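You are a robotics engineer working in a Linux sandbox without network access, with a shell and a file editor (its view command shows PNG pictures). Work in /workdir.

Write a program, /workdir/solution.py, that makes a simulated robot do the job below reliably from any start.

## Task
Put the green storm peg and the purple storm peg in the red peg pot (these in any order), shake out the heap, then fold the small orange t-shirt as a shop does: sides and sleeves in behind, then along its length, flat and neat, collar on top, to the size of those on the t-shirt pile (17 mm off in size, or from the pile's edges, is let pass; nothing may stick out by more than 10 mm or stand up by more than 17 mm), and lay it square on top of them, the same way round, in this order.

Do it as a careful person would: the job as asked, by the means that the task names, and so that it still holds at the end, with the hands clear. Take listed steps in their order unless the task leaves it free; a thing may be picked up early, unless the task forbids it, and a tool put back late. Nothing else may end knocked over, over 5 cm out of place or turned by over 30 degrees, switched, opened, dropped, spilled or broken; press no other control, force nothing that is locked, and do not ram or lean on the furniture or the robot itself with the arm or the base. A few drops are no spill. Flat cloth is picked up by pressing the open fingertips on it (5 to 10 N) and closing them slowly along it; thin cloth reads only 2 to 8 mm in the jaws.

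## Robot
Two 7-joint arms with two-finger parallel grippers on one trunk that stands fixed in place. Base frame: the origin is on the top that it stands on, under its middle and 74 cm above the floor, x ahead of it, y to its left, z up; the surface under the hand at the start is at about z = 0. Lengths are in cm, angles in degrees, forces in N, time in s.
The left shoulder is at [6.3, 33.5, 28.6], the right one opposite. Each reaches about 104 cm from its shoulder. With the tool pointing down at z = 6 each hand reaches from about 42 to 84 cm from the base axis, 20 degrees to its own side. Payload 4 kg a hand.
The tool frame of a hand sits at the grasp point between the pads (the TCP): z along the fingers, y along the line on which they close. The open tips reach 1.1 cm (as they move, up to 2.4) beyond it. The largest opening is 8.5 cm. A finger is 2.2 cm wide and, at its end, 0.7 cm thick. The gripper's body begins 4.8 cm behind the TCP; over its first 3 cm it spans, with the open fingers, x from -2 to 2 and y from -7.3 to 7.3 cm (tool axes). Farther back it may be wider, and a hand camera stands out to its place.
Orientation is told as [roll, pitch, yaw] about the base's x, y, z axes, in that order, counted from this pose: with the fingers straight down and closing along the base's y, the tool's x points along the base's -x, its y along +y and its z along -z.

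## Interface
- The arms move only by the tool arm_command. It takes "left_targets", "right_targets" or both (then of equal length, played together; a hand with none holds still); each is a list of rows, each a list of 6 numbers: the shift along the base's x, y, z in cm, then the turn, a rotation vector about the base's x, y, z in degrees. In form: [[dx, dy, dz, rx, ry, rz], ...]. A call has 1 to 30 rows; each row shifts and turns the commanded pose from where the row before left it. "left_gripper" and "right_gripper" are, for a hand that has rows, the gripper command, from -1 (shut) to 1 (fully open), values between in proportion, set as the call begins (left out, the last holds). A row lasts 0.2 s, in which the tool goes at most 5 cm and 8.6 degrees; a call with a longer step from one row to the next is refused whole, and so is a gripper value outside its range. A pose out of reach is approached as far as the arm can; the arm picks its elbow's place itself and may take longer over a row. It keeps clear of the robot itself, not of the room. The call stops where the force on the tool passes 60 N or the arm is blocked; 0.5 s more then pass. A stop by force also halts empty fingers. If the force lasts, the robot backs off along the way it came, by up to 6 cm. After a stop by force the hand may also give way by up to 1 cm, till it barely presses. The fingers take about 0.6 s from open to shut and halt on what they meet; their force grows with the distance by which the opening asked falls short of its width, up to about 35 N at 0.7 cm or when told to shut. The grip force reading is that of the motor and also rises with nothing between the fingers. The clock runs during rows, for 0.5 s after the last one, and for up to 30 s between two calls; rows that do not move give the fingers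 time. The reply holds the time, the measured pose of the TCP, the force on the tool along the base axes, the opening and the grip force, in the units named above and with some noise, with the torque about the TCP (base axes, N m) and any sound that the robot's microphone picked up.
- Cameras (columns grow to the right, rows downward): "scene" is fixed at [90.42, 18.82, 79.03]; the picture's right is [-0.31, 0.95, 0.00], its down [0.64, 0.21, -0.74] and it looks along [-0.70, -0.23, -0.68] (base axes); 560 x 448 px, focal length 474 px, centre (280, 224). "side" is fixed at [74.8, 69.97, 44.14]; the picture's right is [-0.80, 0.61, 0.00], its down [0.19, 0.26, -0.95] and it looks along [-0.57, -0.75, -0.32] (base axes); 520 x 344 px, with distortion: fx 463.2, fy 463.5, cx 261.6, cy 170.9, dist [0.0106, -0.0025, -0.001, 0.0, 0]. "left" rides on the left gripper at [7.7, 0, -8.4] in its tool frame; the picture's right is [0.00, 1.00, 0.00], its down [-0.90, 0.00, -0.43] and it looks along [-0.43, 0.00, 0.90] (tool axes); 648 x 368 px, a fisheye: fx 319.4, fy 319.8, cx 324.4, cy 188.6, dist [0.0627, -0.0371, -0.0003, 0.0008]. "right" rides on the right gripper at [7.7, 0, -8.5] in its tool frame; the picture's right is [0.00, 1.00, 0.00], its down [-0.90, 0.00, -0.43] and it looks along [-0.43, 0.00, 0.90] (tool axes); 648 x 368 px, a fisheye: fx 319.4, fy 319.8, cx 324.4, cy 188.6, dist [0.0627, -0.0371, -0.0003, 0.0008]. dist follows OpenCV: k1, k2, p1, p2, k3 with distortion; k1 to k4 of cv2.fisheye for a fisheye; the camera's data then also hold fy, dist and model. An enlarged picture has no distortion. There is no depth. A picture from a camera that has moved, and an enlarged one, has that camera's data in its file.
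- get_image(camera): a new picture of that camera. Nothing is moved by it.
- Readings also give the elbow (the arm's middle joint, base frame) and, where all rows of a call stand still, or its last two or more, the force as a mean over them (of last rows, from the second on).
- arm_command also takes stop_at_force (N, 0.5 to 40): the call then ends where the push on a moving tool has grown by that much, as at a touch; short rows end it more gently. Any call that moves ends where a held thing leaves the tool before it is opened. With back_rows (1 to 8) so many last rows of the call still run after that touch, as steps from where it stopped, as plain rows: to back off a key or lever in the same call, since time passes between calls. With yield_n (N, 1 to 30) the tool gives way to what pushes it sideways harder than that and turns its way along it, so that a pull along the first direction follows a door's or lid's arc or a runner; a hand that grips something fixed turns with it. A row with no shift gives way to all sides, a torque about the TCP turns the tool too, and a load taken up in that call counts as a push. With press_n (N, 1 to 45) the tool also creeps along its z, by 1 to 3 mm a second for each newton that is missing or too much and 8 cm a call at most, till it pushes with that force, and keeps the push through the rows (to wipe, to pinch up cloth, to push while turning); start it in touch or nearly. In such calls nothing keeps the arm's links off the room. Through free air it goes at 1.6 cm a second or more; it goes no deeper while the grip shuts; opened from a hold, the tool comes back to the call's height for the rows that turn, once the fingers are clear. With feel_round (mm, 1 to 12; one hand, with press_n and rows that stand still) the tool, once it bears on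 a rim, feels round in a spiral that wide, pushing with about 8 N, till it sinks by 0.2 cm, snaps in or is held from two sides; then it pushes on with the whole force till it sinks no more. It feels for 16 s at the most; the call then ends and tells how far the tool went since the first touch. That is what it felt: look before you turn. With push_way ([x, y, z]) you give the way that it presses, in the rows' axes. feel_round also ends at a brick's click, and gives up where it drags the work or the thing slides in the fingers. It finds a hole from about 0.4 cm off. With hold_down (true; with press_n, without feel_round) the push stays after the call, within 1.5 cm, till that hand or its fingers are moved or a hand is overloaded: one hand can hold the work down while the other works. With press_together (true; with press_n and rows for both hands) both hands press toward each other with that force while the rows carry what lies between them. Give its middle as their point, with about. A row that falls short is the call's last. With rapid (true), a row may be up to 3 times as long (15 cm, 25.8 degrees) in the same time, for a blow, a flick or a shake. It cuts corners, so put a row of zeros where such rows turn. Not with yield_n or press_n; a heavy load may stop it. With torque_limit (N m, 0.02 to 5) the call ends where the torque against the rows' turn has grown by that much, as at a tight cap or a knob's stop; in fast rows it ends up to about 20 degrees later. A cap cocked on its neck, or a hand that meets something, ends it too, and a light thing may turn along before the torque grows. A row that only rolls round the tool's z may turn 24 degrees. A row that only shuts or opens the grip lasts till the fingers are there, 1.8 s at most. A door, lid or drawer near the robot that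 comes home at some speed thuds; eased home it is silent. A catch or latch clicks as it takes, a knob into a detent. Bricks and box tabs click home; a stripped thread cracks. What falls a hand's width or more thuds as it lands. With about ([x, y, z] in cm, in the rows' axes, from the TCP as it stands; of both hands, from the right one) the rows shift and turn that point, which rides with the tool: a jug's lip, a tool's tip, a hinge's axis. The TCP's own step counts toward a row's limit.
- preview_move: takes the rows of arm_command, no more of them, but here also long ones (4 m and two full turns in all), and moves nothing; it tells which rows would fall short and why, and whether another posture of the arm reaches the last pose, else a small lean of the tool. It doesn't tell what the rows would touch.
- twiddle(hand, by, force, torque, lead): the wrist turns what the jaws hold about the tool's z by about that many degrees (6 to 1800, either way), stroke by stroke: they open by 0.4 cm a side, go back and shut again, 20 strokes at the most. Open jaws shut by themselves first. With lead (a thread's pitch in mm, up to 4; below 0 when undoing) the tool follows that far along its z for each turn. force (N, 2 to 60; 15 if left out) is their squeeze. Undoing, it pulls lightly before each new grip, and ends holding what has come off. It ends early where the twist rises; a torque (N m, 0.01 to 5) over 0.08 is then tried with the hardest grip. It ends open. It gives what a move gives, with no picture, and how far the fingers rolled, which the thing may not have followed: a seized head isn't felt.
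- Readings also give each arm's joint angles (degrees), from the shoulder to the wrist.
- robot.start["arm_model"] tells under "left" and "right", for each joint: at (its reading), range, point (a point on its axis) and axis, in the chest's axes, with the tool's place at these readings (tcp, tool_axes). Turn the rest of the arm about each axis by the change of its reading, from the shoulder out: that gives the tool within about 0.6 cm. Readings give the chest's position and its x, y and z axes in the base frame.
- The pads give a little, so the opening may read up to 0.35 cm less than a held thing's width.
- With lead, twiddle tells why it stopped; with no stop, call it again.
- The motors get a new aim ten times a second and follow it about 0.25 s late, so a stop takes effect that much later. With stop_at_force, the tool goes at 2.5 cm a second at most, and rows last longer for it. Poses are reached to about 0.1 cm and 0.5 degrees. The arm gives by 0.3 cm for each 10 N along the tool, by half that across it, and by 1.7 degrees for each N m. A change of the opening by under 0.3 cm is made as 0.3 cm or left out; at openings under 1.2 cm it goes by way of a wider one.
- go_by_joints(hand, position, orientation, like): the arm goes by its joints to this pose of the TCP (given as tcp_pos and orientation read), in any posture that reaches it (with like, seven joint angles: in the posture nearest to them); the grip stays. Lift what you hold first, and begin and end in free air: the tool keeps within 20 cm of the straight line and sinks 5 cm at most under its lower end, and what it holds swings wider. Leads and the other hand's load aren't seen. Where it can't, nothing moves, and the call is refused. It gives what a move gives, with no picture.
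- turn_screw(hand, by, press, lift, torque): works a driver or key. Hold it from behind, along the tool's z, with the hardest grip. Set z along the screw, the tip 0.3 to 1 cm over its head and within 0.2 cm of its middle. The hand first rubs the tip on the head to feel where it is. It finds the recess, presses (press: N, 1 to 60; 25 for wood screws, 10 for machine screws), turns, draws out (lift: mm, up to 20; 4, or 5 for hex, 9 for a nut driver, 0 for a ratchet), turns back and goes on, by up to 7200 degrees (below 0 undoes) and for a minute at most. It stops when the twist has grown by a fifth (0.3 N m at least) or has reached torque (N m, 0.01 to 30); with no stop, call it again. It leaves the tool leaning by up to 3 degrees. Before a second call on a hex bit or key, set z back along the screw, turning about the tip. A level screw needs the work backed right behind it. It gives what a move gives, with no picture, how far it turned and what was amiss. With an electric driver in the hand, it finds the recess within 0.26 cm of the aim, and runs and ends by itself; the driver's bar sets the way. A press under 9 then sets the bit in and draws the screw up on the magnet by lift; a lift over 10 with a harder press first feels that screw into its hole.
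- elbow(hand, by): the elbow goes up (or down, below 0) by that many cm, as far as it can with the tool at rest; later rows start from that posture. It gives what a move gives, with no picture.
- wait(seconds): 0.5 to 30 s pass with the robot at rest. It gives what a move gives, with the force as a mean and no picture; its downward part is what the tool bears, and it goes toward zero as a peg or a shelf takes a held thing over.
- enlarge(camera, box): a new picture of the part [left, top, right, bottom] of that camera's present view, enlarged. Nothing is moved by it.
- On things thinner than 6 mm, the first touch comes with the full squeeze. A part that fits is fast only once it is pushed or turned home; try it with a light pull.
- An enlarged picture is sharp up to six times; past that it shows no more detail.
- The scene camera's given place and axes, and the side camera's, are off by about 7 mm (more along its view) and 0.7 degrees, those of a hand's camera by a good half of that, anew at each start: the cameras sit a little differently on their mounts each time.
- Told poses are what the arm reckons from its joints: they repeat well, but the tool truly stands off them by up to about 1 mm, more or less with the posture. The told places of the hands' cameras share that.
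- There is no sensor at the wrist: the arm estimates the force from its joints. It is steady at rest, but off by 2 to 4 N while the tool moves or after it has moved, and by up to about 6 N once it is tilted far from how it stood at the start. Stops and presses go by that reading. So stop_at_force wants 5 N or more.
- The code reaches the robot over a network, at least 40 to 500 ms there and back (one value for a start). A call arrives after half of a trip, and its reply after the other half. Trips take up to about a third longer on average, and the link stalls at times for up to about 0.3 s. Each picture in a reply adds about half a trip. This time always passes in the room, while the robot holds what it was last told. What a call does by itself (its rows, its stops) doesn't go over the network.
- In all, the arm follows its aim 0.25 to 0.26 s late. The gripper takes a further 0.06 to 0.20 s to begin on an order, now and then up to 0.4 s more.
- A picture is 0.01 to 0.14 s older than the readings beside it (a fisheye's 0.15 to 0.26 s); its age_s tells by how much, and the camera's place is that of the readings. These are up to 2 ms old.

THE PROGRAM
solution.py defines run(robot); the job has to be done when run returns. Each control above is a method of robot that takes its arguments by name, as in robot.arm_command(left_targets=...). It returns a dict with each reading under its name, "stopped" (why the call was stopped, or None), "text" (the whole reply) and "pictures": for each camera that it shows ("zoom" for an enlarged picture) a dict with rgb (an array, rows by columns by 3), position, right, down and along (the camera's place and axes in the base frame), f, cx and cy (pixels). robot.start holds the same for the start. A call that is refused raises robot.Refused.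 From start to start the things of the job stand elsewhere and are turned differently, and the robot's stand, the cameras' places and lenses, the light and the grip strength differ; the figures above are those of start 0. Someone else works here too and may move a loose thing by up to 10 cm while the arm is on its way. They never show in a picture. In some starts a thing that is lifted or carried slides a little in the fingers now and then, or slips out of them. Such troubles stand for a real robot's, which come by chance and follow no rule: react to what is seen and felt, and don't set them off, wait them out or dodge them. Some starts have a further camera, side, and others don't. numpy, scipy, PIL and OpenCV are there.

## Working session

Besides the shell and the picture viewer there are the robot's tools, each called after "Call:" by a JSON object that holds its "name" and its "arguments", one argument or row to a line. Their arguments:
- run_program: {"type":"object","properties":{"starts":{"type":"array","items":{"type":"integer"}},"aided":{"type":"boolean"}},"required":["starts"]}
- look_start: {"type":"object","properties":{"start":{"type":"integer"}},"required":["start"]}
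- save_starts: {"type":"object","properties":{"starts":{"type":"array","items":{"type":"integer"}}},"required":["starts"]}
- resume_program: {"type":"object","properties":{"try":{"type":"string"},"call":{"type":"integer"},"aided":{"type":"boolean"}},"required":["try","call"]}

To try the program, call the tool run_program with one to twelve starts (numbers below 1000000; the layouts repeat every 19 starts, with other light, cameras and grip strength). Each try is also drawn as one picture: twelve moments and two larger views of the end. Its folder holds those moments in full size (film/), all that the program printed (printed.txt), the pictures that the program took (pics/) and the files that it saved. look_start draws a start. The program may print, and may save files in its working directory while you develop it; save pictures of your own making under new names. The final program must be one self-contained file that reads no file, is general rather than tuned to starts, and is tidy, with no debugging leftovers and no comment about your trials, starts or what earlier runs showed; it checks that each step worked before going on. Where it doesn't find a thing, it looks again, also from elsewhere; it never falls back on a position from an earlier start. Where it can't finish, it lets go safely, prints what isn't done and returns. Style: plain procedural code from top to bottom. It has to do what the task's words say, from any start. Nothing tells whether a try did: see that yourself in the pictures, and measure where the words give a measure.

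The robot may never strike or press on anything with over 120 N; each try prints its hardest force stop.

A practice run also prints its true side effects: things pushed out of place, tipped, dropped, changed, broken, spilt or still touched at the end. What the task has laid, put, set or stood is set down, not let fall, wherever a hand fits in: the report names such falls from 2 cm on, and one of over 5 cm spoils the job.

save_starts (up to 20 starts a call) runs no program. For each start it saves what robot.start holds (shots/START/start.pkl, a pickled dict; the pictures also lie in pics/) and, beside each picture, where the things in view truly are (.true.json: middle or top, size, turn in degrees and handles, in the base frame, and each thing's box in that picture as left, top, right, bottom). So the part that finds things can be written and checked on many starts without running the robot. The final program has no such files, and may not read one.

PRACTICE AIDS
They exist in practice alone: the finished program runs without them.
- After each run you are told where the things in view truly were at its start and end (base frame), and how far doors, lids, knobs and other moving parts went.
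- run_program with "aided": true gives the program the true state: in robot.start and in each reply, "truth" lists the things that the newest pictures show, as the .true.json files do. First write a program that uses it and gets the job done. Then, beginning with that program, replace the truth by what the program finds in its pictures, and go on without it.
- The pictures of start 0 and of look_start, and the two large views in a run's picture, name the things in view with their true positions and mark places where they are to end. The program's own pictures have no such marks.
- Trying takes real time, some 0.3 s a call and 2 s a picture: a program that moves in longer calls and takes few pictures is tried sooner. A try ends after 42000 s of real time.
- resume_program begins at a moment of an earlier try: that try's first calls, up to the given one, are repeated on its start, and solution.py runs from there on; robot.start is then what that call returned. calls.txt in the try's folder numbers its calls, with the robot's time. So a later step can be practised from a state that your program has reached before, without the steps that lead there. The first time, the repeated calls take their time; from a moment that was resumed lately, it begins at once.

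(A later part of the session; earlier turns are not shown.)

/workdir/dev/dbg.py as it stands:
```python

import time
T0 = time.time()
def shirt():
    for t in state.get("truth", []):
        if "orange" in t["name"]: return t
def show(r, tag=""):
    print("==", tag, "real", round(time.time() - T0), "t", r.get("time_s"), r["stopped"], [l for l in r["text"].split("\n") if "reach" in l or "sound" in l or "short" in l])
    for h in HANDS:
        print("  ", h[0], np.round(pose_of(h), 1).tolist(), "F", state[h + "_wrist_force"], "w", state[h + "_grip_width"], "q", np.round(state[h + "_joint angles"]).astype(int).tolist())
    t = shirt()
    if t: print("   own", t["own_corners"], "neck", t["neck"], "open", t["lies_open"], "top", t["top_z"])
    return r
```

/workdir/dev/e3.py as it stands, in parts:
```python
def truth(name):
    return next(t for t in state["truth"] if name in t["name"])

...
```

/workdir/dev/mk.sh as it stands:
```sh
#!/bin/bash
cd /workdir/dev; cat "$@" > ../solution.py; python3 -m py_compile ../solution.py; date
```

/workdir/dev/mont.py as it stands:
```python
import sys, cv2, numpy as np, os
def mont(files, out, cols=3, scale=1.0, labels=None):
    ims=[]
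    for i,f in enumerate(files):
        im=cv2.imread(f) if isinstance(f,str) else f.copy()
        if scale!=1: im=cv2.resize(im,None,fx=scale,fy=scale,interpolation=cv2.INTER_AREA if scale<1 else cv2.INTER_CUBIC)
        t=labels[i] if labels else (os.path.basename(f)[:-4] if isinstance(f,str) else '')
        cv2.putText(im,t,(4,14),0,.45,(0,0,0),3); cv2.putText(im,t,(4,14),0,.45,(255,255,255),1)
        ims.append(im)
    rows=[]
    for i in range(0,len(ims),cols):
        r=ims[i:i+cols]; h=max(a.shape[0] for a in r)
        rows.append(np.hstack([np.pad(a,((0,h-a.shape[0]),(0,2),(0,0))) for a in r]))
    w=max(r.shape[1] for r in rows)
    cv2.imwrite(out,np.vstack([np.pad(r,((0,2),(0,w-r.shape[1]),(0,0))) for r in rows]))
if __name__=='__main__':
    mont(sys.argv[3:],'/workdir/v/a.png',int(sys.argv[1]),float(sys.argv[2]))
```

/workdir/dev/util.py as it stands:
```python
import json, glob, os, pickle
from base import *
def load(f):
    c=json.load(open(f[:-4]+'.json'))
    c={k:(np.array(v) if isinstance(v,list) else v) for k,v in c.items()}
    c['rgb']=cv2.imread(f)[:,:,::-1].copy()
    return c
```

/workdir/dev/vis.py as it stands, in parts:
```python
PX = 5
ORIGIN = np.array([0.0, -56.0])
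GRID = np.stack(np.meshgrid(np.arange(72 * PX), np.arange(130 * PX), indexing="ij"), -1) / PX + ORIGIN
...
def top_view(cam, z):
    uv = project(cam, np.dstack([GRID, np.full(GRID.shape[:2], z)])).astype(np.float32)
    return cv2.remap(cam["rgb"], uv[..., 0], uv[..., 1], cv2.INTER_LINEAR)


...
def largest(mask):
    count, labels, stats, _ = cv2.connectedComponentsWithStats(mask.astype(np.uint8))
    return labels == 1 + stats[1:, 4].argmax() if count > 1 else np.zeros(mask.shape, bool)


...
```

Call:
{"name": "run_program", "arguments": {
  "starts": [0,1,2,3,5,6,7,9,10,11,15,18],
  "aided": true
}}

```text
start 0: the program crashed; ended at 17 s after 5 calls; force stops 0; side effects: none; picture: runs/004_start0/film.png
truly, at the start (base frame, cm): green storm peg middle [48.3, -31.7, 1.2], turned -92.0 degrees; red peg pot middle [32.2, -29.5, 3.4], turned 172.0 degrees; purple storm peg middle [42.4, -30.9, 1.2], turned -106.0 degrees; small orange t-shirt middle [36.8, -3.6, 3.0], its own corners (two of the hem, then the upper outer ends) [[36.0, 3.5, 0.2], [36.6, -2.0, 0.1], [26.6, -7.2, 0.1], [44.3, 2.4, 0.1]], the middle of its top edge [34.1, -12.2, 0.4], 20% lying open; peg tray middle [38.9, -30.4, 0.6], turned 82.0 degrees
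truly, at the end (base frame, cm): green storm peg middle [48.3, -31.7, 1.2], turned -92.0 degrees; red peg pot middle [32.2, -29.5, 3.4], turned 172.0 degrees; purple storm peg middle [42.4, -30.9, 1.2], turned -106.0 degrees; small orange t-shirt middle [36.8, -3.6, 3.0], its own corners (two of the hem, then the upper outer ends) [[36.0, 3.5, 0.2], [36.6, -2.0, 0.1], [26.6, -7.2, 0.1], [44.3, 2.4, 0.1]], the middle of its top edge [34.1, -12.2, 0.4], 20% lying open
wall 1798844983.564656 {'scoop': True, 'w': 4.0, 'dx': 0.0}
Traceback (most recent call last):
  File "solution.py", line 267, in run
    tray, pile = truth("tray"), truth("yellow")
                 ~~~~~^^^^^^^^
  File "solution.py", line 204, in truth
    return next(t for t in state["truth"] if name in t["name"])
StopIteration

start 1: the program crashed; ended at 15 s after 5 calls; force stops 0; side effects: none; picture: runs/004_start1/film.png
truly, at the start (base frame, cm): green storm peg middle [43.6, -23.9, 1.2], turned -79.0 degrees; red peg pot middle [27.4, -25.3, 3.4], turned -175.0 degrees; purple storm peg middle [37.6, -24.4, 1.2], turned -93.0 degrees; small orange t-shirt middle [36.8, -3.6, 3.0], its own corners (two of the hem, then the upper outer ends) [[36.0, 3.5, 0.2], [36.6, -2.0, 0.1], [26.6, -7.2, 0.1], [44.3, 2.4, 0.1]], the middle of its top edge [34.1, -12.2, 0.4], 20% lying open; peg tray middle [34.2, -24.7, 0.6], turned 95.0 degrees
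truly, at the end (base frame, cm): green storm peg middle [43.6, -23.9, 1.2], turned -79.0 degrees; red peg pot middle [27.4, -25.3, 3.4], turned -175.0 degrees; purple storm peg middle [37.6, -24.4, 1.2], turned -93.0 degrees; small orange t-shirt middle [36.8, -3.6, 3.0], its own corners (two of the hem, then the upper outer ends) [[36.0, 3.5, 0.2], [36.6, -2.0, 0.1], [26.6, -7.2, 0.1], [44.3, 2.4, 0.1]], the middle of its top edge [34.1, -12.2, 0.4], 20% lying open
wall 1798844983.6271741 {'scoop': False, 'w': 3.5, 'dx': 0.0}
Traceback (most recent call last):
  File "solution.py", line 267, in run
    tray, pile = truth("tray"), truth("yellow")
                 ~~~~~^^^^^^^^
  File "solution.py", line 204, in truth
    return next(t for t in state["truth"] if name in t["name"])
StopIteration

start 2: the program crashed; ended at 15 s after 5 calls; force stops 0; side effects: none; picture: runs/004_start2/film.png
truly, at the start (base frame, cm): green storm peg middle [39.1, -28.3, 1.2], turned -96.0 degrees; red peg pot middle [23.2, -25.0, 3.4], turned 168.0 degrees; purple storm peg middle [33.3, -27.1, 1.2], turned -110.0 degrees; small orange t-shirt middle [29.2, 3.2, 3.0], its own corners (two of the hem, then the upper outer ends) [[30.0, -3.9, 0.2], [29.4, 1.6, 0.1], [39.4, 6.8, 0.1], [21.7, -2.8, 0.1]], the middle of its top edge [31.9, 11.8, 0.4], 20% lying open; peg tray middle [29.8, -26.4, 0.6], turned 78.0 degrees; folded yellow t-shirt middle [35.2, 49.3, 5.2], turned 69.0 degrees
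truly, at the end (base frame, cm): green storm peg middle [39.1, -28.3, 1.2], turned -96.0 degrees; red peg pot middle [23.2, -25.0, 3.4], turned 168.0 degrees; purple storm peg middle [33.3, -27.1, 1.2], turned -110.0 degrees; small orange t-shirt middle [29.2, 3.2, 3.0], its own corners (two of the hem, then the upper outer ends) [[30.0, -3.9, 0.2], [29.4, 1.6, 0.1], [39.4, 6.8, 0.1], [21.7, -2.8, 0.1]], the middle of its top edge [31.9, 11.8, 0.4], 20% lying open
wall 1798844984.1300333 {'scoop': False, 'w': 3.5, 'dx': 0.0}
Traceback (most recent call last):
  File "solution.py", line 267, in run
    tray, pile = truth("tray"), truth("yellow")
                 ~~~~~^^^^^^^^
  File "solution.py", line 204, in truth
    return next(t for t in state["truth"] if name in t["name"])
StopIteration

start 3: the program crashed; ended at 16 s after 5 calls; force stops 0; side effects: none; picture: runs/004_start3/film.png
truly, at the start (base frame, cm): green storm peg middle [41.9, -29.6, 1.2], turned -98.0 degrees; red peg pot middle [26.1, -25.6, 3.4], turned 166.0 degrees; purple storm peg middle [36.1, -28.1, 1.2], turned -112.0 degrees; small orange t-shirt middle [29.2, 3.1, 3.0], its own corners (two of the hem, then the upper outer ends) [[30.0, -3.9, 0.2], [29.4, 1.6, 0.1], [39.4, 6.8, 0.1], [21.7, -2.8, 0.1]], the middle of its top edge [31.9, 11.8, 0.4], 20% lying open; peg tray middle [32.7, -27.3, 0.6], turned 76.0 degrees
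truly, at the end (base frame, cm): green storm peg middle [41.9, -29.6, 1.2], turned -98.0 degrees; red peg pot middle [26.1, -25.6, 3.4], turned 166.0 degrees; purple storm peg middle [36.1, -28.1, 1.2], turned -112.0 degrees; small orange t-shirt middle [29.2, 3.1, 3.0], its own corners (two of the hem, then the upper outer ends) [[30.0, -3.9, 0.2], [29.4, 1.6, 0.1], [39.4, 6.8, 0.1], [21.7, -2.8, 0.1]], the middle of its top edge [31.9, 11.8, 0.4], 20% lying open
wall 1798844964.2832818 {'scoop': True, 'w': 4.0, 'dx': 0.0}
Traceback (most recent call last):
  File "solution.py", line 267, in run
    tray, pile = truth("tray"), truth("yellow")
                 ~~~~~^^^^^^^^
  File "solution.py", line 204, in truth
    return next(t for t in state["truth"] if name in t["name"])
StopIteration

start 5: the program crashed; ended at 16 s after 5 calls; force stops 0; side effects: none; picture: runs/004_start5/film.png
truly, at the start (base frame, cm): green storm peg middle [44.0, -26.4, 1.2], turned -91.0 degrees; red peg pot middle [27.8, -24.3, 3.4], turned 173.0 degrees; purple storm peg middle [38.0, -25.6, 1.2], turned -105.0 degrees; small orange t-shirt middle [34.2, -1.9, 3.0], its own corners (two of the hem, then the upper outer ends) [[35.0, -8.9, 0.2], [34.4, -3.4, 0.1], [44.4, 1.8, 0.1], [26.7, -7.8, 0.1]], the middle of its top edge [36.9, 6.8, 0.4], 20% lying open; peg tray middle [34.5, -25.2, 0.6], turned 83.0 degrees; folded yellow t-shirt middle [39.8, 42.4, 5.2], turned 94.0 degrees; folded green t-shirt middle [40.4, 42.4, 3.1], turned 95.0 degrees; folded blue t-shirt middle [39.1, 42.8, 1.0], turned 93.0 degrees
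truly, at the end (base frame, cm): green storm peg middle [44.0, -26.4, 1.2], turned -91.0 degrees; red peg pot middle [27.8, -24.3, 3.4], turned 173.0 degrees; purple storm peg middle [38.0, -25.6, 1.2], turned -105.0 degrees; small orange t-shirt middle [34.2, -1.9, 3.0], its own corners (two of the hem, then the upper outer ends) [[35.0, -8.9, 0.2], [34.4, -3.4, 0.1], [44.4, 1.8, 0.1], [26.7, -7.8, 0.1]], the middle of its top edge [36.9, 6.8, 0.4], 20% lying open
wall 1798844964.2152638 {'scoop': True, 'w': 4.0, 'dx': 0.0}
Traceback (most recent call last):
  File "solution.py", line 267, in run
    tray, pile = truth("tray"), truth("yellow")
                 ~~~~~^^^^^^^^
  File "solution.py", line 204, in truth
    return next(t for t in state["truth"] if name in t["name"])
StopIteration

start 6: the program crashed; ended at 18 s after 5 calls; force stops 0; side effects: none; picture: runs/004_start6/film.png
truly, at the start (base frame, cm): green storm peg middle [37.5, -32.2, 1.2], turned -78.0 degrees; red peg pot middle [21.3, -33.8, 3.4], turned -174.0 degrees; purple storm peg middle [31.5, -32.8, 1.2], turned -92.0 degrees; small orange t-shirt middle [29.2, -1.8, 3.0], its own corners (two of the hem, then the upper outer ends) [[30.0, -8.9, 0.2], [29.4, -3.4, 0.1], [39.4, 1.8, 0.1], [21.7, -7.8, 0.1]], the middle of its top edge [31.9, 6.8, 0.4], 20% lying open; peg tray middle [28.0, -33.1, 0.6], turned 96.0 degrees
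truly, at the end (base frame, cm): green storm peg middle [37.5, -32.2, 1.2], turned -78.0 degrees; red peg pot middle [21.3, -33.8, 3.4], turned -174.0 degrees; purple storm peg middle [31.5, -32.8, 1.2], turned -92.0 degrees; small orange t-shirt middle [29.2, -1.8, 3.0], its own corners (two of the hem, then the upper outer ends) [[30.0, -8.9, 0.2], [29.4, -3.4, 0.1], [39.4, 1.8, 0.1], [21.7, -7.8, 0.1]], the middle of its top edge [31.9, 6.8, 0.4], 20% lying open
wall 1798844984.16057 {'scoop': False, 'w': 3.5, 'dx': 0.0}
Traceback (most recent call last):
  File "solution.py", line 267, in run
    tray, pile = truth("tray"), truth("yellow")
                 ~~~~~^^^^^^^^
  File "solution.py", line 204, in truth
    return next(t for t in state["truth"] if name in t["name"])
StopIteration

start 7: the program crashed; ended at 17 s after 5 calls; force stops 0; side effects: none; picture: runs/004_start7/film.png
truly, at the start (base frame, cm): green storm peg middle [41.1, -23.4, 1.2], turned -64.0 degrees; red peg pot middle [25.7, -28.9, 3.4], turned -160.0 degrees; purple storm peg middle [35.4, -25.4, 1.2], turned -78.0 degrees; small orange t-shirt middle [29.2, 3.1, 3.0], its own corners (two of the hem, then the upper outer ends) [[30.0, -3.9, 0.2], [29.4, 1.6, 0.1], [39.4, 6.8, 0.1], [21.7, -2.8, 0.1]], the middle of its top edge [31.9, 11.8, 0.4], 20% lying open; peg tray middle [32.1, -26.6, 0.6], turned 110.0 degrees; folded yellow t-shirt middle [30.5, 49.5, 5.2], turned 88.0 degrees; folded green t-shirt middle [31.1, 49.4, 3.1], turned 89.0 degrees
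truly, at the end (base frame, cm): green storm peg middle [41.1, -23.4, 1.2], turned -64.0 degrees; red peg pot middle [25.7, -28.9, 3.4], turned -160.0 degrees; purple storm peg middle [35.4, -25.4, 1.2], turned -78.0 degrees; small orange t-shirt middle [29.2, 3.1, 3.0], its own corners (two of the hem, then the upper outer ends) [[30.0, -3.9, 0.2], [29.4, 1.6, 0.1], [39.4, 6.8, 0.1], [21.7, -2.8, 0.1]], the middle of its top edge [31.9, 11.8, 0.4], 20% lying open
wall 1798844964.318728 {'scoop': True, 'w': 4.0, 'dx': 0.0}
Traceback (most recent call last):
  File "solution.py", line 267, in run
    tray, pile = truth("tray"), truth("yellow")
                 ~~~~~^^^^^^^^
  File "solution.py", line 204, in truth
    return next(t for t in state["truth"] if name in t["name"])
StopIteration

start 9: the program crashed; ended at 16 s after 5 calls; force stops 0; side effects: none; picture: runs/004_start9/film.png
truly, at the start (base frame, cm): green storm peg middle [41.4, -28.4, 1.2], turned -91.0 degrees; red peg pot middle [25.2, -26.3, 3.4], turned 173.0 degrees; purple storm peg middle [35.4, -27.6, 1.2], turned -105.0 degrees; small orange t-shirt middle [29.2, 3.1, 3.0], its own corners (two of the hem, then the upper outer ends) [[30.0, -3.9, 0.2], [29.4, 1.6, 0.1], [39.4, 6.8, 0.1], [21.7, -2.8, 0.1]], the middle of its top edge [31.9, 11.8, 0.4], 20% lying open; peg tray middle [31.9, -27.2, 0.6], turned 83.0 degrees
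truly, at the end (base frame, cm): green storm peg middle [41.4, -28.4, 1.2], turned -91.0 degrees; red peg pot middle [25.2, -26.3, 3.4], turned 173.0 degrees; purple storm peg middle [35.4, -27.6, 1.2], turned -105.0 degrees; small orange t-shirt middle [29.2, 3.1, 3.0], its own corners (two of the hem, then the upper outer ends) [[30.0, -3.9, 0.2], [29.4, 1.6, 0.1], [39.4, 6.8, 0.1], [21.7, -2.8, 0.1]], the middle of its top edge [31.9, 11.8, 0.4], 20% lying open
wall 1798844963.2799 {'scoop': False, 'w': 3.5, 'dx': 0.0}
Traceback (most recent call last):
  File "solution.py", line 267, in run
    tray, pile = truth("tray"), truth("yellow")
                 ~~~~~^^^^^^^^
  File "solution.py", line 204, in truth
    return next(t for t in state["truth"] if name in t["name"])
StopIteration

start 10: the program crashed; ended at 17 s after 5 calls; force stops 0; side effects: none; picture: runs/004_start10/film.png
truly, at the start (base frame, cm): green storm peg middle [38.3, -36.5, 1.2], turned -95.0 degrees; red peg pot middle [22.3, -33.4, 3.4], turned 169.0 degrees; purple storm peg middle [32.4, -35.4, 1.2], turned -109.0 degrees; small orange t-shirt middle [31.8, -8.6, 3.0], its own corners (two of the hem, then the upper outer ends) [[31.0, -1.5, 0.2], [31.6, -7.0, 0.1], [21.6, -12.2, 0.1], [39.3, -2.6, 0.1]], the middle of its top edge [29.1, -17.2, 0.4], 20% lying open; peg tray middle [29.0, -34.7, 0.6], turned 79.0 degrees
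truly, at the end (base frame, cm): green storm peg middle [38.3, -36.5, 1.2], turned -95.0 degrees; red peg pot middle [22.3, -33.4, 3.4], turned 169.0 degrees; purple storm peg middle [32.4, -35.4, 1.2], turned -109.0 degrees; small orange t-shirt middle [31.8, -8.6, 3.0], its own corners (two of the hem, then the upper outer ends) [[31.0, -1.5, 0.2], [31.6, -7.0, 0.1], [21.6, -12.2, 0.1], [39.3, -2.6, 0.1]], the middle of its top edge [29.1, -17.2, 0.4], 20% lying open
wall 1798844983.348914 {'scoop': True, 'w': 4.0, 'dx': 0.0}
Traceback (most recent call last):
  File "solution.py", line 267, in run
    tray, pile = truth("tray"), truth("yellow")
                 ~~~~~^^^^^^^^
  File "solution.py", line 204, in truth
    return next(t for t in state["truth"] if name in t["name"])
StopIteration

start 11: the program crashed; ended at 18 s after 5 calls; force stops 0; side effects: none; picture: runs/004_start11/film.png
truly, at the start (base frame, cm): green storm peg middle [43.0, -24.3, 1.2], turned -82.0 degrees; red peg pot middle [26.7, -24.9, 3.4], turned -178.0 degrees; purple storm peg middle [37.0, -24.5, 1.2], turned -96.0 degrees; small orange t-shirt middle [34.2, -1.9, 3.0], its own corners (two of the hem, then the upper outer ends) [[35.0, -8.9, 0.2], [34.4, -3.4, 0.1], [44.4, 1.8, 0.1], [26.7, -7.8, 0.1]], the middle of its top edge [36.9, 6.8, 0.4], 20% lying open; peg tray middle [33.5, -24.6, 0.6], turned 92.0 degrees; folded yellow t-shirt middle [35.9, 43.1, 5.2], turned 85.0 degrees; folded green t-shirt middle [36.4, 42.9, 3.1], turned 86.0 degrees
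truly, at the end (base frame, cm): green storm peg middle [43.0, -24.3, 1.2], turned -82.0 degrees; red peg pot middle [26.7, -24.9, 3.4], turned -178.0 degrees; purple storm peg middle [37.0, -24.5, 1.2], turned -96.0 degrees; small orange t-shirt middle [34.2, -1.9, 3.0], its own corners (two of the hem, then the upper outer ends) [[35.0, -8.9, 0.2], [34.4, -3.4, 0.1], [44.4, 1.8, 0.1], [26.7, -7.8, 0.1]], the middle of its top edge [36.9, 6.8, 0.4], 20% lying open
wall 1798844964.3635602 {'scoop': False, 'w': 3.5, 'dx': 0.0}
Traceback (most recent call last):
  File "solution.py", line 267, in run
    tray, pile = truth("tray"), truth("yellow")
                 ~~~~~^^^^^^^^
  File "solution.py", line 204, in truth
    return next(t for t in state["truth"] if name in t["name"])
StopIteration

start 15: the program crashed; ended at 15 s after 5 calls; force stops 0; side effects: none; picture: runs/004_start15/film.png
truly, at the start (base frame, cm): green storm peg middle [43.2, -25.4, 1.2], turned -104.0 degrees; red peg pot middle [27.9, -19.8, 3.4], turned 160.0 degrees; purple storm peg middle [37.5, -23.4, 1.2], turned -118.0 degrees; small orange t-shirt middle [36.8, 1.4, 3.0], its own corners (two of the hem, then the upper outer ends) [[36.0, 8.5, 0.2], [36.6, 3.0, 0.1], [26.6, -2.2, 0.1], [44.3, 7.4, 0.1]], the middle of its top edge [34.1, -7.2, 0.4], 20% lying open; peg tray middle [34.3, -22.1, 0.6], turned 70.0 degrees; folded yellow t-shirt middle [34.5, 49.5, 5.2], turned 98.0 degrees; folded green t-shirt middle [35.1, 49.5, 3.1], turned 99.0 degrees
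truly, at the end (base frame, cm): green storm peg middle [43.2, -25.4, 1.2], turned -104.0 degrees; red peg pot middle [27.9, -19.8, 3.4], turned 160.0 degrees; purple storm peg middle [37.5, -23.4, 1.2], turned -118.0 degrees; small orange t-shirt middle [36.8, 1.4, 3.0], its own corners (two of the hem, then the upper outer ends) [[36.0, 8.5, 0.2], [36.6, 3.0, 0.1], [26.6, -2.2, 0.1], [44.3, 7.4, 0.1]], the middle of its top edge [34.1, -7.2, 0.4], 20% lying open
wall 1798844964.2226925 {'scoop': True, 'w': 4.0, 'dx': 0.0}
Traceback (most recent call last):
  File "solution.py", line 267, in run
    tray, pile = truth("tray"), truth("yellow")
                 ~~~~~^^^^^^^^
  File "solution.py", line 204, in truth
    return next(t for t in state["truth"] if name in t["name"])
StopIteration

start 18: the program crashed; ended at 16 s after 5 calls; force stops 0; side effects: none; picture: runs/004_start18/film.png
truly, at the start (base frame, cm): green storm peg middle [44.8, -28.3, 1.2], turned -65.0 degrees; red peg pot middle [29.3, -33.6, 3.4], turned -161.0 degrees; purple storm peg middle [39.1, -30.3, 1.2], turned -79.0 degrees; small orange t-shirt middle [34.2, -6.9, 3.0], its own corners (two of the hem, then the upper outer ends) [[35.0, -13.9, 0.2], [34.4, -8.4, 0.1], [44.4, -3.2, 0.1], [26.7, -12.8, 0.1]], the middle of its top edge [36.9, 1.8, 0.4], 20% lying open; peg tray middle [35.8, -31.4, 0.6], turned 109.0 degrees; folded yellow t-shirt middle [40.5, 37.3, 5.2], turned 99.0 degrees; folded green t-shirt middle [41.1, 37.3, 3.1], turned 100.0 degrees
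truly, at the end (base frame, cm): green storm peg middle [44.8, -28.3, 1.2], turned -65.0 degrees; red peg pot middle [29.3, -33.6, 3.4], turned -161.0 degrees; purple storm peg middle [39.1, -30.3, 1.2], turned -79.0 degrees; small orange t-shirt middle [34.2, -6.9, 3.0], its own corners (two of the hem, then the upper outer ends) [[35.0, -13.9, 0.2], [34.4, -8.4, 0.1], [44.4, -3.2, 0.1], [26.7, -12.8, 0.1]], the middle of its top edge [36.9, 1.8, 0.4], 20% lying open
wall 1798844984.1433501 {'scoop': False, 'w': 3.5, 'dx': 0.0}
Traceback (most recent call last):
  File "solution.py", line 267, in run
    tray, pile = truth("tray"), truth("yellow")
                 ~~~~~^^^^^^^^
  File "solution.py", line 204, in truth
    return next(t for t in state["truth"] if name in t["name"])
StopIteration
```

```bash
cd /workdir/dev; ls ../runs/004_start0/pics | tr '\n' ' '; cat base.py vis.py > _b.py; python3 - <<'EOF'
from _b import *
from util import load
from mont import mont
import glob
ims=[];lab=[]
for i in (0,6,7,10,15,18):
    for h in ('right','left'):
        f=sorted(glob.glob(f'../runs/004_start{i}/pics/*_{h}.png'))[-1]
        ims.append(top_view(load(f),0.3)[:,:,::-1]); lab.append(f'{i} {h}')
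mont(ims,'../v/a.png',2,0.9,lab)
EOF
```

```text
000_left.json 000_left.png 000_right.json 000_right.png 000_scene.json 000_scene.png 000_side.json 000_side.png 006_right.json 006_right.png 007_left.json 007_left.png 
```

View /workdir/v/a.png

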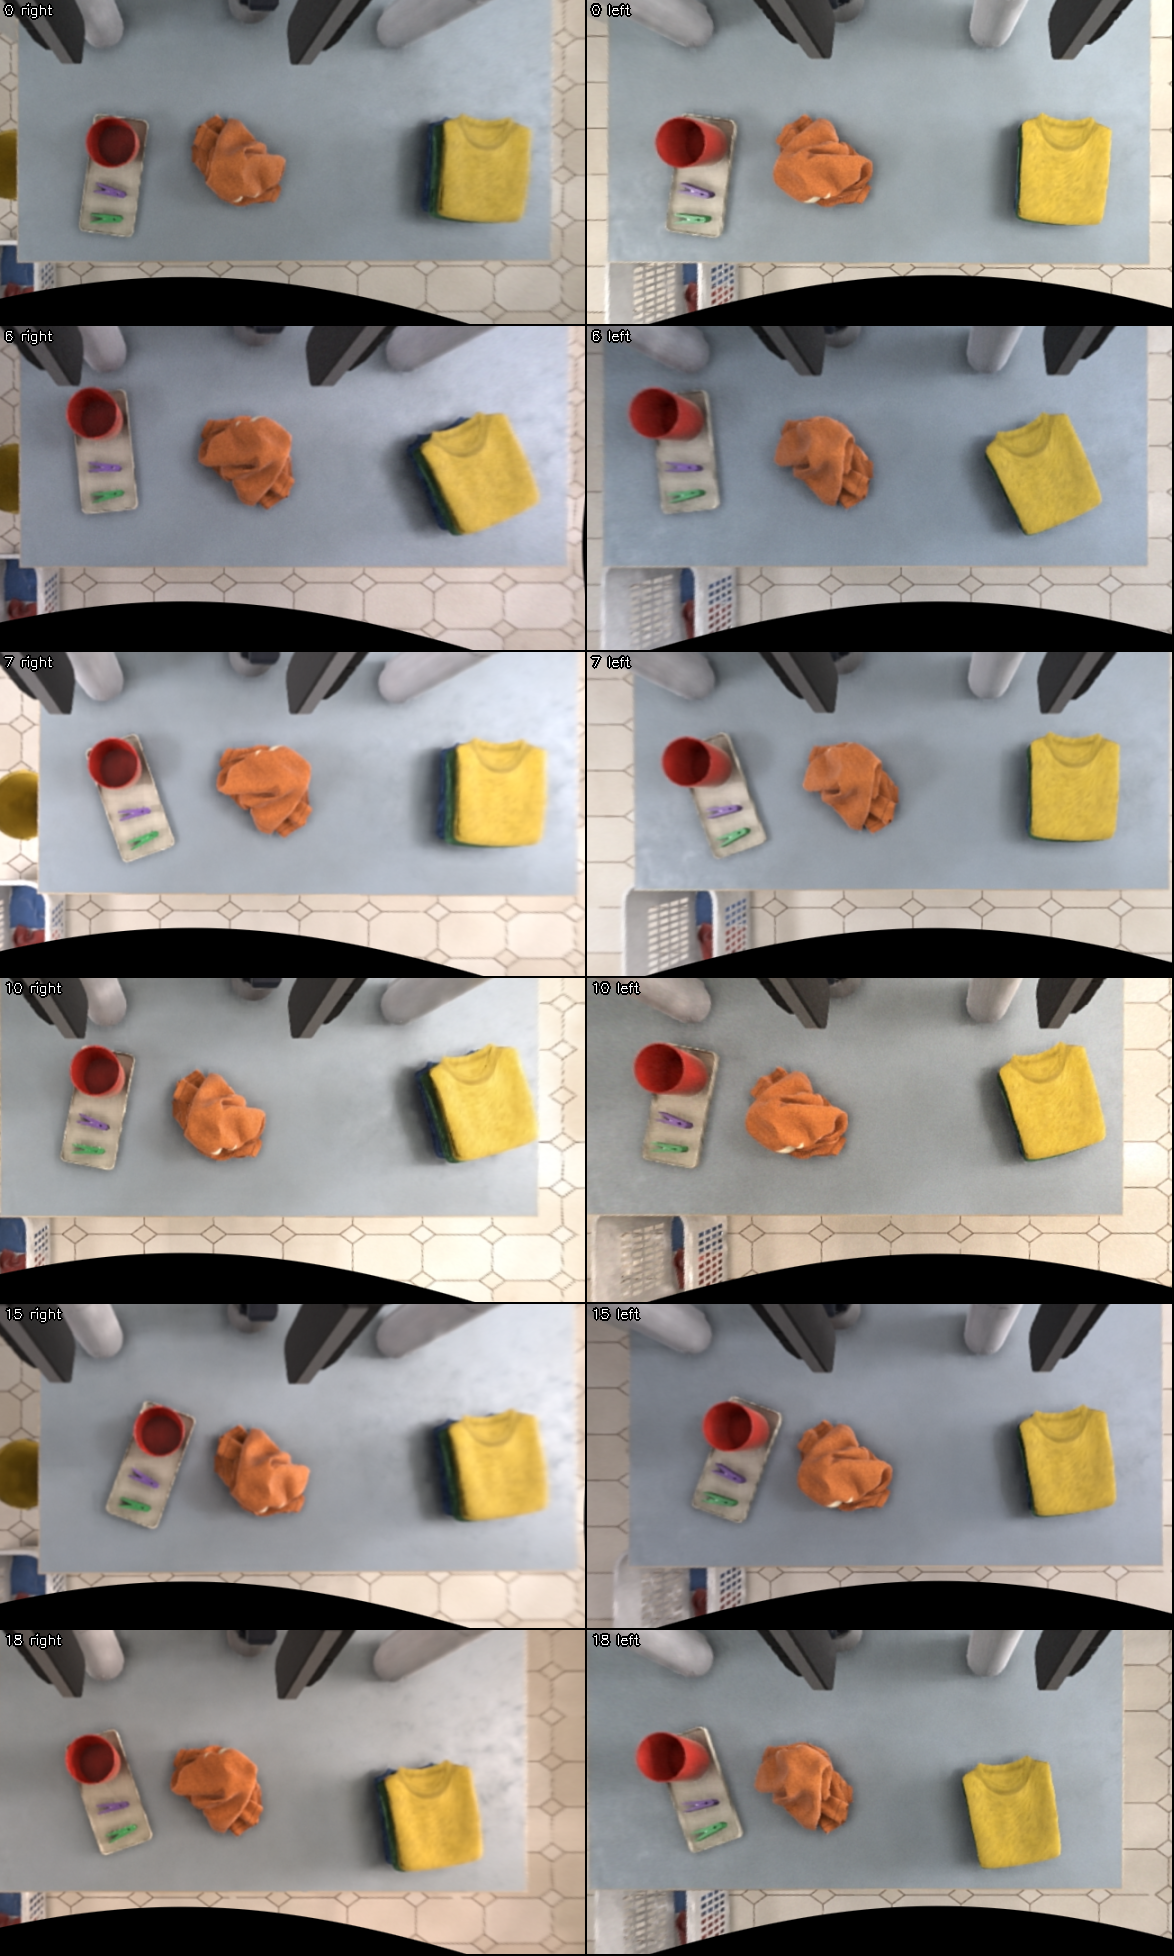

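```bash
cd /workdir/dev && python3 - <<'EOF'
s=open('e3.py').read()
s=s.replace('''    tray, pile = truth("tray"), truth("yellow")
    yc = (tray["centre"][1] + 7 + pile["centre"][1] - 11) / 2 - 1
''','''    hh, ss, vv = cv2.split(cv2.cvtColor(top_view(cam, 4), cv2.COLOR_RGB2HSV))
    pile = GRID[largest((hh > 19) & (hh < 33) & (ss > 110))]
    pot = GRID[largest(((hh < 5) | (hh > 172)) & (ss > 110))]
    yc = (pile[:, 1].min() + pot[:, 1].max()) / 2 - 0.5
    print("yc", yc)
''')
open('e3.py','w').write(s)
s=open('dbg.py').read()
s=s.replace("T0 = time.time()\n","T0 = time.time()\nimport builtins\ndef print(*a):\n    with open('log.txt', 'a') as f: builtins.print(*a, file=f)\n")
open('dbg.py','w').write(s)
EOF
./mk.sh base.py vis.py dbg.py e3.py; rm -f log.txt; python3 fake.py 5 /workdir/runs/003_start0/pics/035_left.png; grep -E "short|Error|laid|yc" log.txt
```

```text
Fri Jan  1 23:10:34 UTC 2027
yc 7.300000000000001
== laid real 1 t 95.7 None []
== laid real 1 t 118.7 None []
```

Call:
{"name": "run_program", "arguments": {
  "starts": [0,1,2,3,7,9],
  "aided": true
}}

```text
start 0: the program ran to its end; ended at 182 s after 66 calls; force stops 0; side effects: none; picture: runs/005_start0/film.png
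truly, at the start (base frame, cm): green storm peg middle [48.3, -31.7, 1.2], turned -92.0 degrees; red peg pot middle [32.2, -29.5, 3.4], turned 172.0 degrees; purple storm peg middle [42.4, -30.9, 1.2], turned -106.0 degrees; small orange t-shirt middle [36.8, -3.6, 3.0], its own corners (two of the hem, then the upper outer ends) [[36.0, 3.5, 0.2], [36.6, -2.0, 0.1], [26.6, -7.2, 0.1], [44.3, 2.4, 0.1]], the middle of its top edge [34.1, -12.2, 0.4], 20% lying open; peg tray middle [38.9, -30.4, 0.6], turned 82.0 degrees
truly, at the end (base frame, cm): green storm peg middle [48.3, -31.7, 1.2], turned -92.0 degrees; red peg pot middle [32.2, -29.5, 3.4], turned 172.0 degrees; purple storm peg middle [42.4, -30.9, 1.2], turned -106.0 degrees; small orange t-shirt middle [30.7, 7.0, 0.7], its own corners (two of the hem, then the upper outer ends) [[14.9, -6.6, 1.5], [12.9, 22.2, 2.5], [40.9, 26.4, 1.3], [42.2, -6.4, 0.5]], the middle of its top edge [50.4, 5.2, 0.3], 71% lying open; peg tray middle [38.9, -30.4, 0.6], turned 82.0 degrees

start 1: the program ran to its end; ended at 167 s after 66 calls; force stops 0; side effects: none; picture: runs/005_start1/film.png
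truly, at the start (base frame, cm): green storm peg middle [43.6, -23.9, 1.2], turned -79.0 degrees; red peg pot middle [27.4, -25.3, 3.4], turned -175.0 degrees; purple storm peg middle [37.6, -24.4, 1.2], turned -93.0 degrees; small orange t-shirt middle [36.8, -3.6, 3.0], its own corners (two of the hem, then the upper outer ends) [[36.0, 3.5, 0.2], [36.6, -2.0, 0.1], [26.6, -7.2, 0.1], [44.3, 2.4, 0.1]], the middle of its top edge [34.1, -12.2, 0.4], 20% lying open; peg tray middle [34.2, -24.7, 0.6], turned 95.0 degrees
truly, at the end (base frame, cm): green storm peg middle [43.6, -23.9, 1.2], turned -79.0 degrees; red peg pot middle [27.4, -25.3, 3.4], turned -175.0 degrees; purple storm peg middle [37.6, -24.4, 1.2], turned -93.0 degrees; small orange t-shirt middle [31.3, 8.8, 0.7], its own corners (two of the hem, then the upper outer ends) [[13.5, -6.6, 1.8], [14.6, 24.5, 2.4], [45.2, 26.9, 0.2], [41.6, -6.6, 0.1]], the middle of its top edge [51.1, 6.8, 0.2], 77% lying open; peg tray middle [34.2, -24.7, 0.6], turned 95.0 degrees; folded yellow t-shirt middle [33.6, 48.8, 5.2], turned 119.0 degrees; folded green t-shirt middle [34.2, 49.0, 3.1], turned 120.0 degrees; folded blue t-shirt middle [33.0, 49.5, 1.0], turned 118.0 degrees

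start 2: the program ran to its end; ended at 179 s after 66 calls; force stops 0; side effects: none; picture: runs/005_start2/film.png
truly, at the start (base frame, cm): green storm peg middle [39.1, -28.3, 1.2], turned -96.0 degrees; red peg pot middle [23.2, -25.0, 3.4], turned 168.0 degrees; purple storm peg middle [33.3, -27.1, 1.2], turned -110.0 degrees; small orange t-shirt middle [29.2, 3.2, 3.0], its own corners (two of the hem, then the upper outer ends) [[30.0, -3.9, 0.2], [29.4, 1.6, 0.1], [39.4, 6.8, 0.1], [21.7, -2.8, 0.1]], the middle of its top edge [31.9, 11.8, 0.4], 20% lying open; peg tray middle [29.8, -26.4, 0.6], turned 78.0 degrees; folded yellow t-shirt middle [35.2, 49.3, 5.2], turned 69.0 degrees
truly, at the end (base frame, cm): green storm peg middle [39.1, -28.3, 1.2], turned -96.0 degrees; red peg pot middle [23.2, -25.0, 3.4], turned 168.0 degrees; purple storm peg middle [33.3, -27.1, 1.2], turned -110.0 degrees; small orange t-shirt middle [29.1, 10.4, 0.7], its own corners (two of the hem, then the upper outer ends) [[14.9, -4.1, 2.4], [12.3, 25.9, 2.5], [40.4, 31.8, 0.5], [42.0, -5.9, 1.2]], the middle of its top edge [48.5, 9.6, 0.3], 76% lying open; peg tray middle [29.8, -26.4, 0.6], turned 78.0 degrees; folded yellow t-shirt middle [35.2, 49.3, 5.2], turned 69.0 degrees; folded green t-shirt middle [35.7, 49.0, 3.1], turned 70.0 degrees; folded blue t-shirt middle [35.1, 49.8, 1.0], turned 68.0 degrees

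start 3: the program ran to its end; ended at 153 s after 66 calls; force stops 0; side effects: none; picture: runs/005_start3/film.png
truly, at the start (base frame, cm): green storm peg middle [41.9, -29.6, 1.2], turned -98.0 degrees; red peg pot middle [26.1, -25.6, 3.4], turned 166.0 degrees; purple storm peg middle [36.1, -28.1, 1.2], turned -112.0 degrees; small orange t-shirt middle [29.2, 3.1, 3.0], its own corners (two of the hem, then the upper outer ends) [[30.0, -3.9, 0.2], [29.4, 1.6, 0.1], [39.4, 6.8, 0.1], [21.7, -2.8, 0.1]], the middle of its top edge [31.9, 11.8, 0.4], 20% lying open; peg tray middle [32.7, -27.3, 0.6], turned 76.0 degrees
truly, at the end (base frame, cm): green storm peg middle [41.9, -29.6, 1.2], turned -98.0 degrees; red peg pot middle [26.1, -25.6, 3.4], turned 166.0 degrees; purple storm peg middle [36.1, -28.1, 1.2], turned -112.0 degrees; small orange t-shirt middle [16.6, 7.8, 1.5], its own corners (two of the hem, then the upper outer ends) [[11.9, -4.6, 1.2], [13.3, 23.2, 1.4], [27.9, 14.8, 1.1], [14.8, -10.8, 0.5]], the middle of its top edge [12.0, 14.1, 2.1], 32% lying open

start 7: the program ran to its end; ended at 139 s after 55 calls; force stops 0; side effects: none; picture: runs/005_start7/film.png
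truly, at the start (base frame, cm): green storm peg middle [41.1, -23.4, 1.2], turned -64.0 degrees; red peg pot middle [25.7, -28.9, 3.4], turned -160.0 degrees; purple storm peg middle [35.4, -25.4, 1.2], turned -78.0 degrees; small orange t-shirt middle [29.2, 3.1, 3.0], its own corners (two of the hem, then the upper outer ends) [[30.0, -3.9, 0.2], [29.4, 1.6, 0.1], [39.4, 6.8, 0.1], [21.7, -2.8, 0.1]], the middle of its top edge [31.9, 11.8, 0.4], 20% lying open; peg tray middle [32.1, -26.6, 0.6], turned 110.0 degrees; folded yellow t-shirt middle [30.5, 49.5, 5.2], turned 88.0 degrees; folded green t-shirt middle [31.1, 49.4, 3.1], turned 89.0 degrees
truly, at the end (base frame, cm): green storm peg middle [41.1, -23.4, 1.2], turned -64.0 degrees; red peg pot middle [25.7, -28.9, 3.4], turned -160.0 degrees; purple storm peg middle [35.4, -25.4, 1.2], turned -78.0 degrees; small orange t-shirt middle [37.4, 26.9, 1.5], its own corners (two of the hem, then the upper outer ends) [[38.4, 21.7, 0.3], [42.8, 28.6, 0.6], [15.7, 31.9, 1.1], [30.2, 18.4, 0.9]], the middle of its top edge [37.1, 34.8, 0.2], 36% lying open

start 9: the program ran to its end; ended at 169 s after 66 calls; force stops 0; side effects: none; picture: runs/005_start9/film.png
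truly, at the start (base frame, cm): green storm peg middle [41.4, -28.4, 1.2], turned -91.0 degrees; red peg pot middle [25.2, -26.3, 3.4], turned 173.0 degrees; purple storm peg middle [35.4, -27.6, 1.2], turned -105.0 degrees; small orange t-shirt middle [29.2, 3.1, 3.0], its own corners (two of the hem, then the upper outer ends) [[30.0, -3.9, 0.2], [29.4, 1.6, 0.1], [39.4, 6.8, 0.1], [21.7, -2.8, 0.1]], the middle of its top edge [31.9, 11.8, 0.4], 20% lying open; peg tray middle [31.9, -27.2, 0.6], turned 83.0 degrees
truly, at the end (base frame, cm): green storm peg middle [41.4, -28.4, 1.2], turned -91.0 degrees; red peg pot middle [25.2, -26.3, 3.4], turned 173.0 degrees; purple storm peg middle [35.4, -27.6, 1.2], turned -105.0 degrees; small orange t-shirt middle [31.2, 8.1, 0.7], its own corners (two of the hem, then the upper outer ends) [[14.0, -6.9, 1.8], [15.1, 22.5, 2.6], [44.5, 28.6, 0.9], [42.5, -6.8, 3.4]], the middle of its top edge [50.6, 7.0, 0.2], 77% lying open; peg tray middle [31.9, -27.2, 0.6], turned 83.0 degrees; folded yellow t-shirt middle [32.3, 51.1, 5.2], turned 120.0 degrees; folded green t-shirt middle [32.9, 51.3, 3.1], turned 121.0 degrees; folded blue t-shirt middle [31.7, 51.8, 1.0], turned 118.0 degrees
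```

```bash
cd /workdir/dev; cat base.py vis.py > _b.py; cat > views.py <<'EOF'
import sys, glob, os
from _b import *
from util import load
from mont import mont
def tv(f,z=0.3,crop=(4,64,-30,44)):
    v=top_view(load(f),z)
    a=[int((crop[0]-ORIGIN[0])*PX),int((crop[1]-ORIGIN[0])*PX),int((crop[2]-ORIGIN[1])*PX),int((crop[3]-ORIGIN[1])*PX)]
    return v[a[0]:a[1],a[2]:a[3],::-1]
def hands(d): return sorted(f for f in glob.glob(d+'/pics/*.png') if f.endswith(('left.png','right.png')))
if __name__=='__main__':
    run,skip,cols,scale=sys.argv[1],int(sys.argv[2]),int(sys.argv[3]),float(sys.argv[4])
    ims=[];lab=[]
    for d in sorted(glob.glob(f'../runs/{run}*')):
        fs=hands(d)[skip:]
        for f in fs: ims.append(tv(f)); lab.append(d.split('_')[-1]+' '+os.path.basename(f)[:-4])
        while len(ims)%cols: ims.append(ims[0]*0); lab.append('')
    mont(ims,'../v/a.png',cols,scale,lab)
EOF
python3 views.py 005 9 6 0.85; for i in 0 1 2 3 7 9; do grep -E "wall|span|^tip" ../runs/005_start$i/log.txt | tr '\n' ' '; echo; done
```

```text
wall 1798845056.3991292 {'scoop': True, 'w': 4.0, 'dx': 0.0} tip [42.2 18.2] [-0.19773965 -0.98025457] length 43.76175498992907 tip [41.  -6.2] [0.10392569 0.99458506] length 46.65180077431394 tip [45.  18.8] [-0.14318517 -0.98969592] length 44.63751723204191 span 48.84 wall 1798846341.8366823 
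wall 1798845056.2275054 {'scoop': False, 'w': 3.5, 'dx': 0.0} tip [48.4 13.8] [-0.46295306 -0.8863828 ] length 39.04337618115359 tip [44.   1.8] [-0.61845996  0.78581631] length 40.49611942526459 tip [47.8 21.4] [-0.49972245 -0.86618559] length 46.15694262517228 span 48.99 wall 1798846452.9006026 
wall 1798845056.7728994 {'scoop': False, 'w': 3.5, 'dx': 0.0} tip [47.8 17.8] [-0.45758844 -0.88916411] length 41.72896468528401 tip [38.4 -2.6] [0.23643733 0.97164674] length 45.774467151866844 tip [42.8 22.4] [-0.22773869 -0.97372228] length 45.347137083503675 span 51.949999999999996 wall 1798847194.5085714 
wall 1798845055.8784685 {'scoop': True, 'w': 4.0, 'dx': 0.0} tip [41.  19.4] [-0.21759823 -0.97603843] length 42.956099587178095 tip [39.6 -4.6] [0.20821854 0.97808233] length 47.18174283166404 tip [48.  25.2] [-0.47888606 -0.87787707] length 49.48050784881067 span 53.17999999999999 wall 1798846245.2996228 
wall 1798845057.008138 {'scoop': True, 'w': 4.0, 'dx': 0.0} tip [36.8 20.4] [ 0.41307945 -0.91069499] length 44.205702740917346 tip [33.6 -4. ] [0.15656124 0.98766825] length 47.091586647109075 tip [38.6 25.8] [ 0.19635213 -0.98053345] length 49.44414785490998 span 54.19 
wall 1798845055.7568827 {'scoop': False, 'w': 3.5, 'dx': 0.0} tip [45.4 14.2] [-0.38256978 -0.9239266 ] length 38.44760271094913 tip [39.4 -7.4] [0.13368479 0.9910239 ] length 49.67582765362305 tip [41.8 21. ] [ 0.07977808 -0.99681265] length 44.69568993405377 span 46.81 wall 1798846416.7196484 
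```

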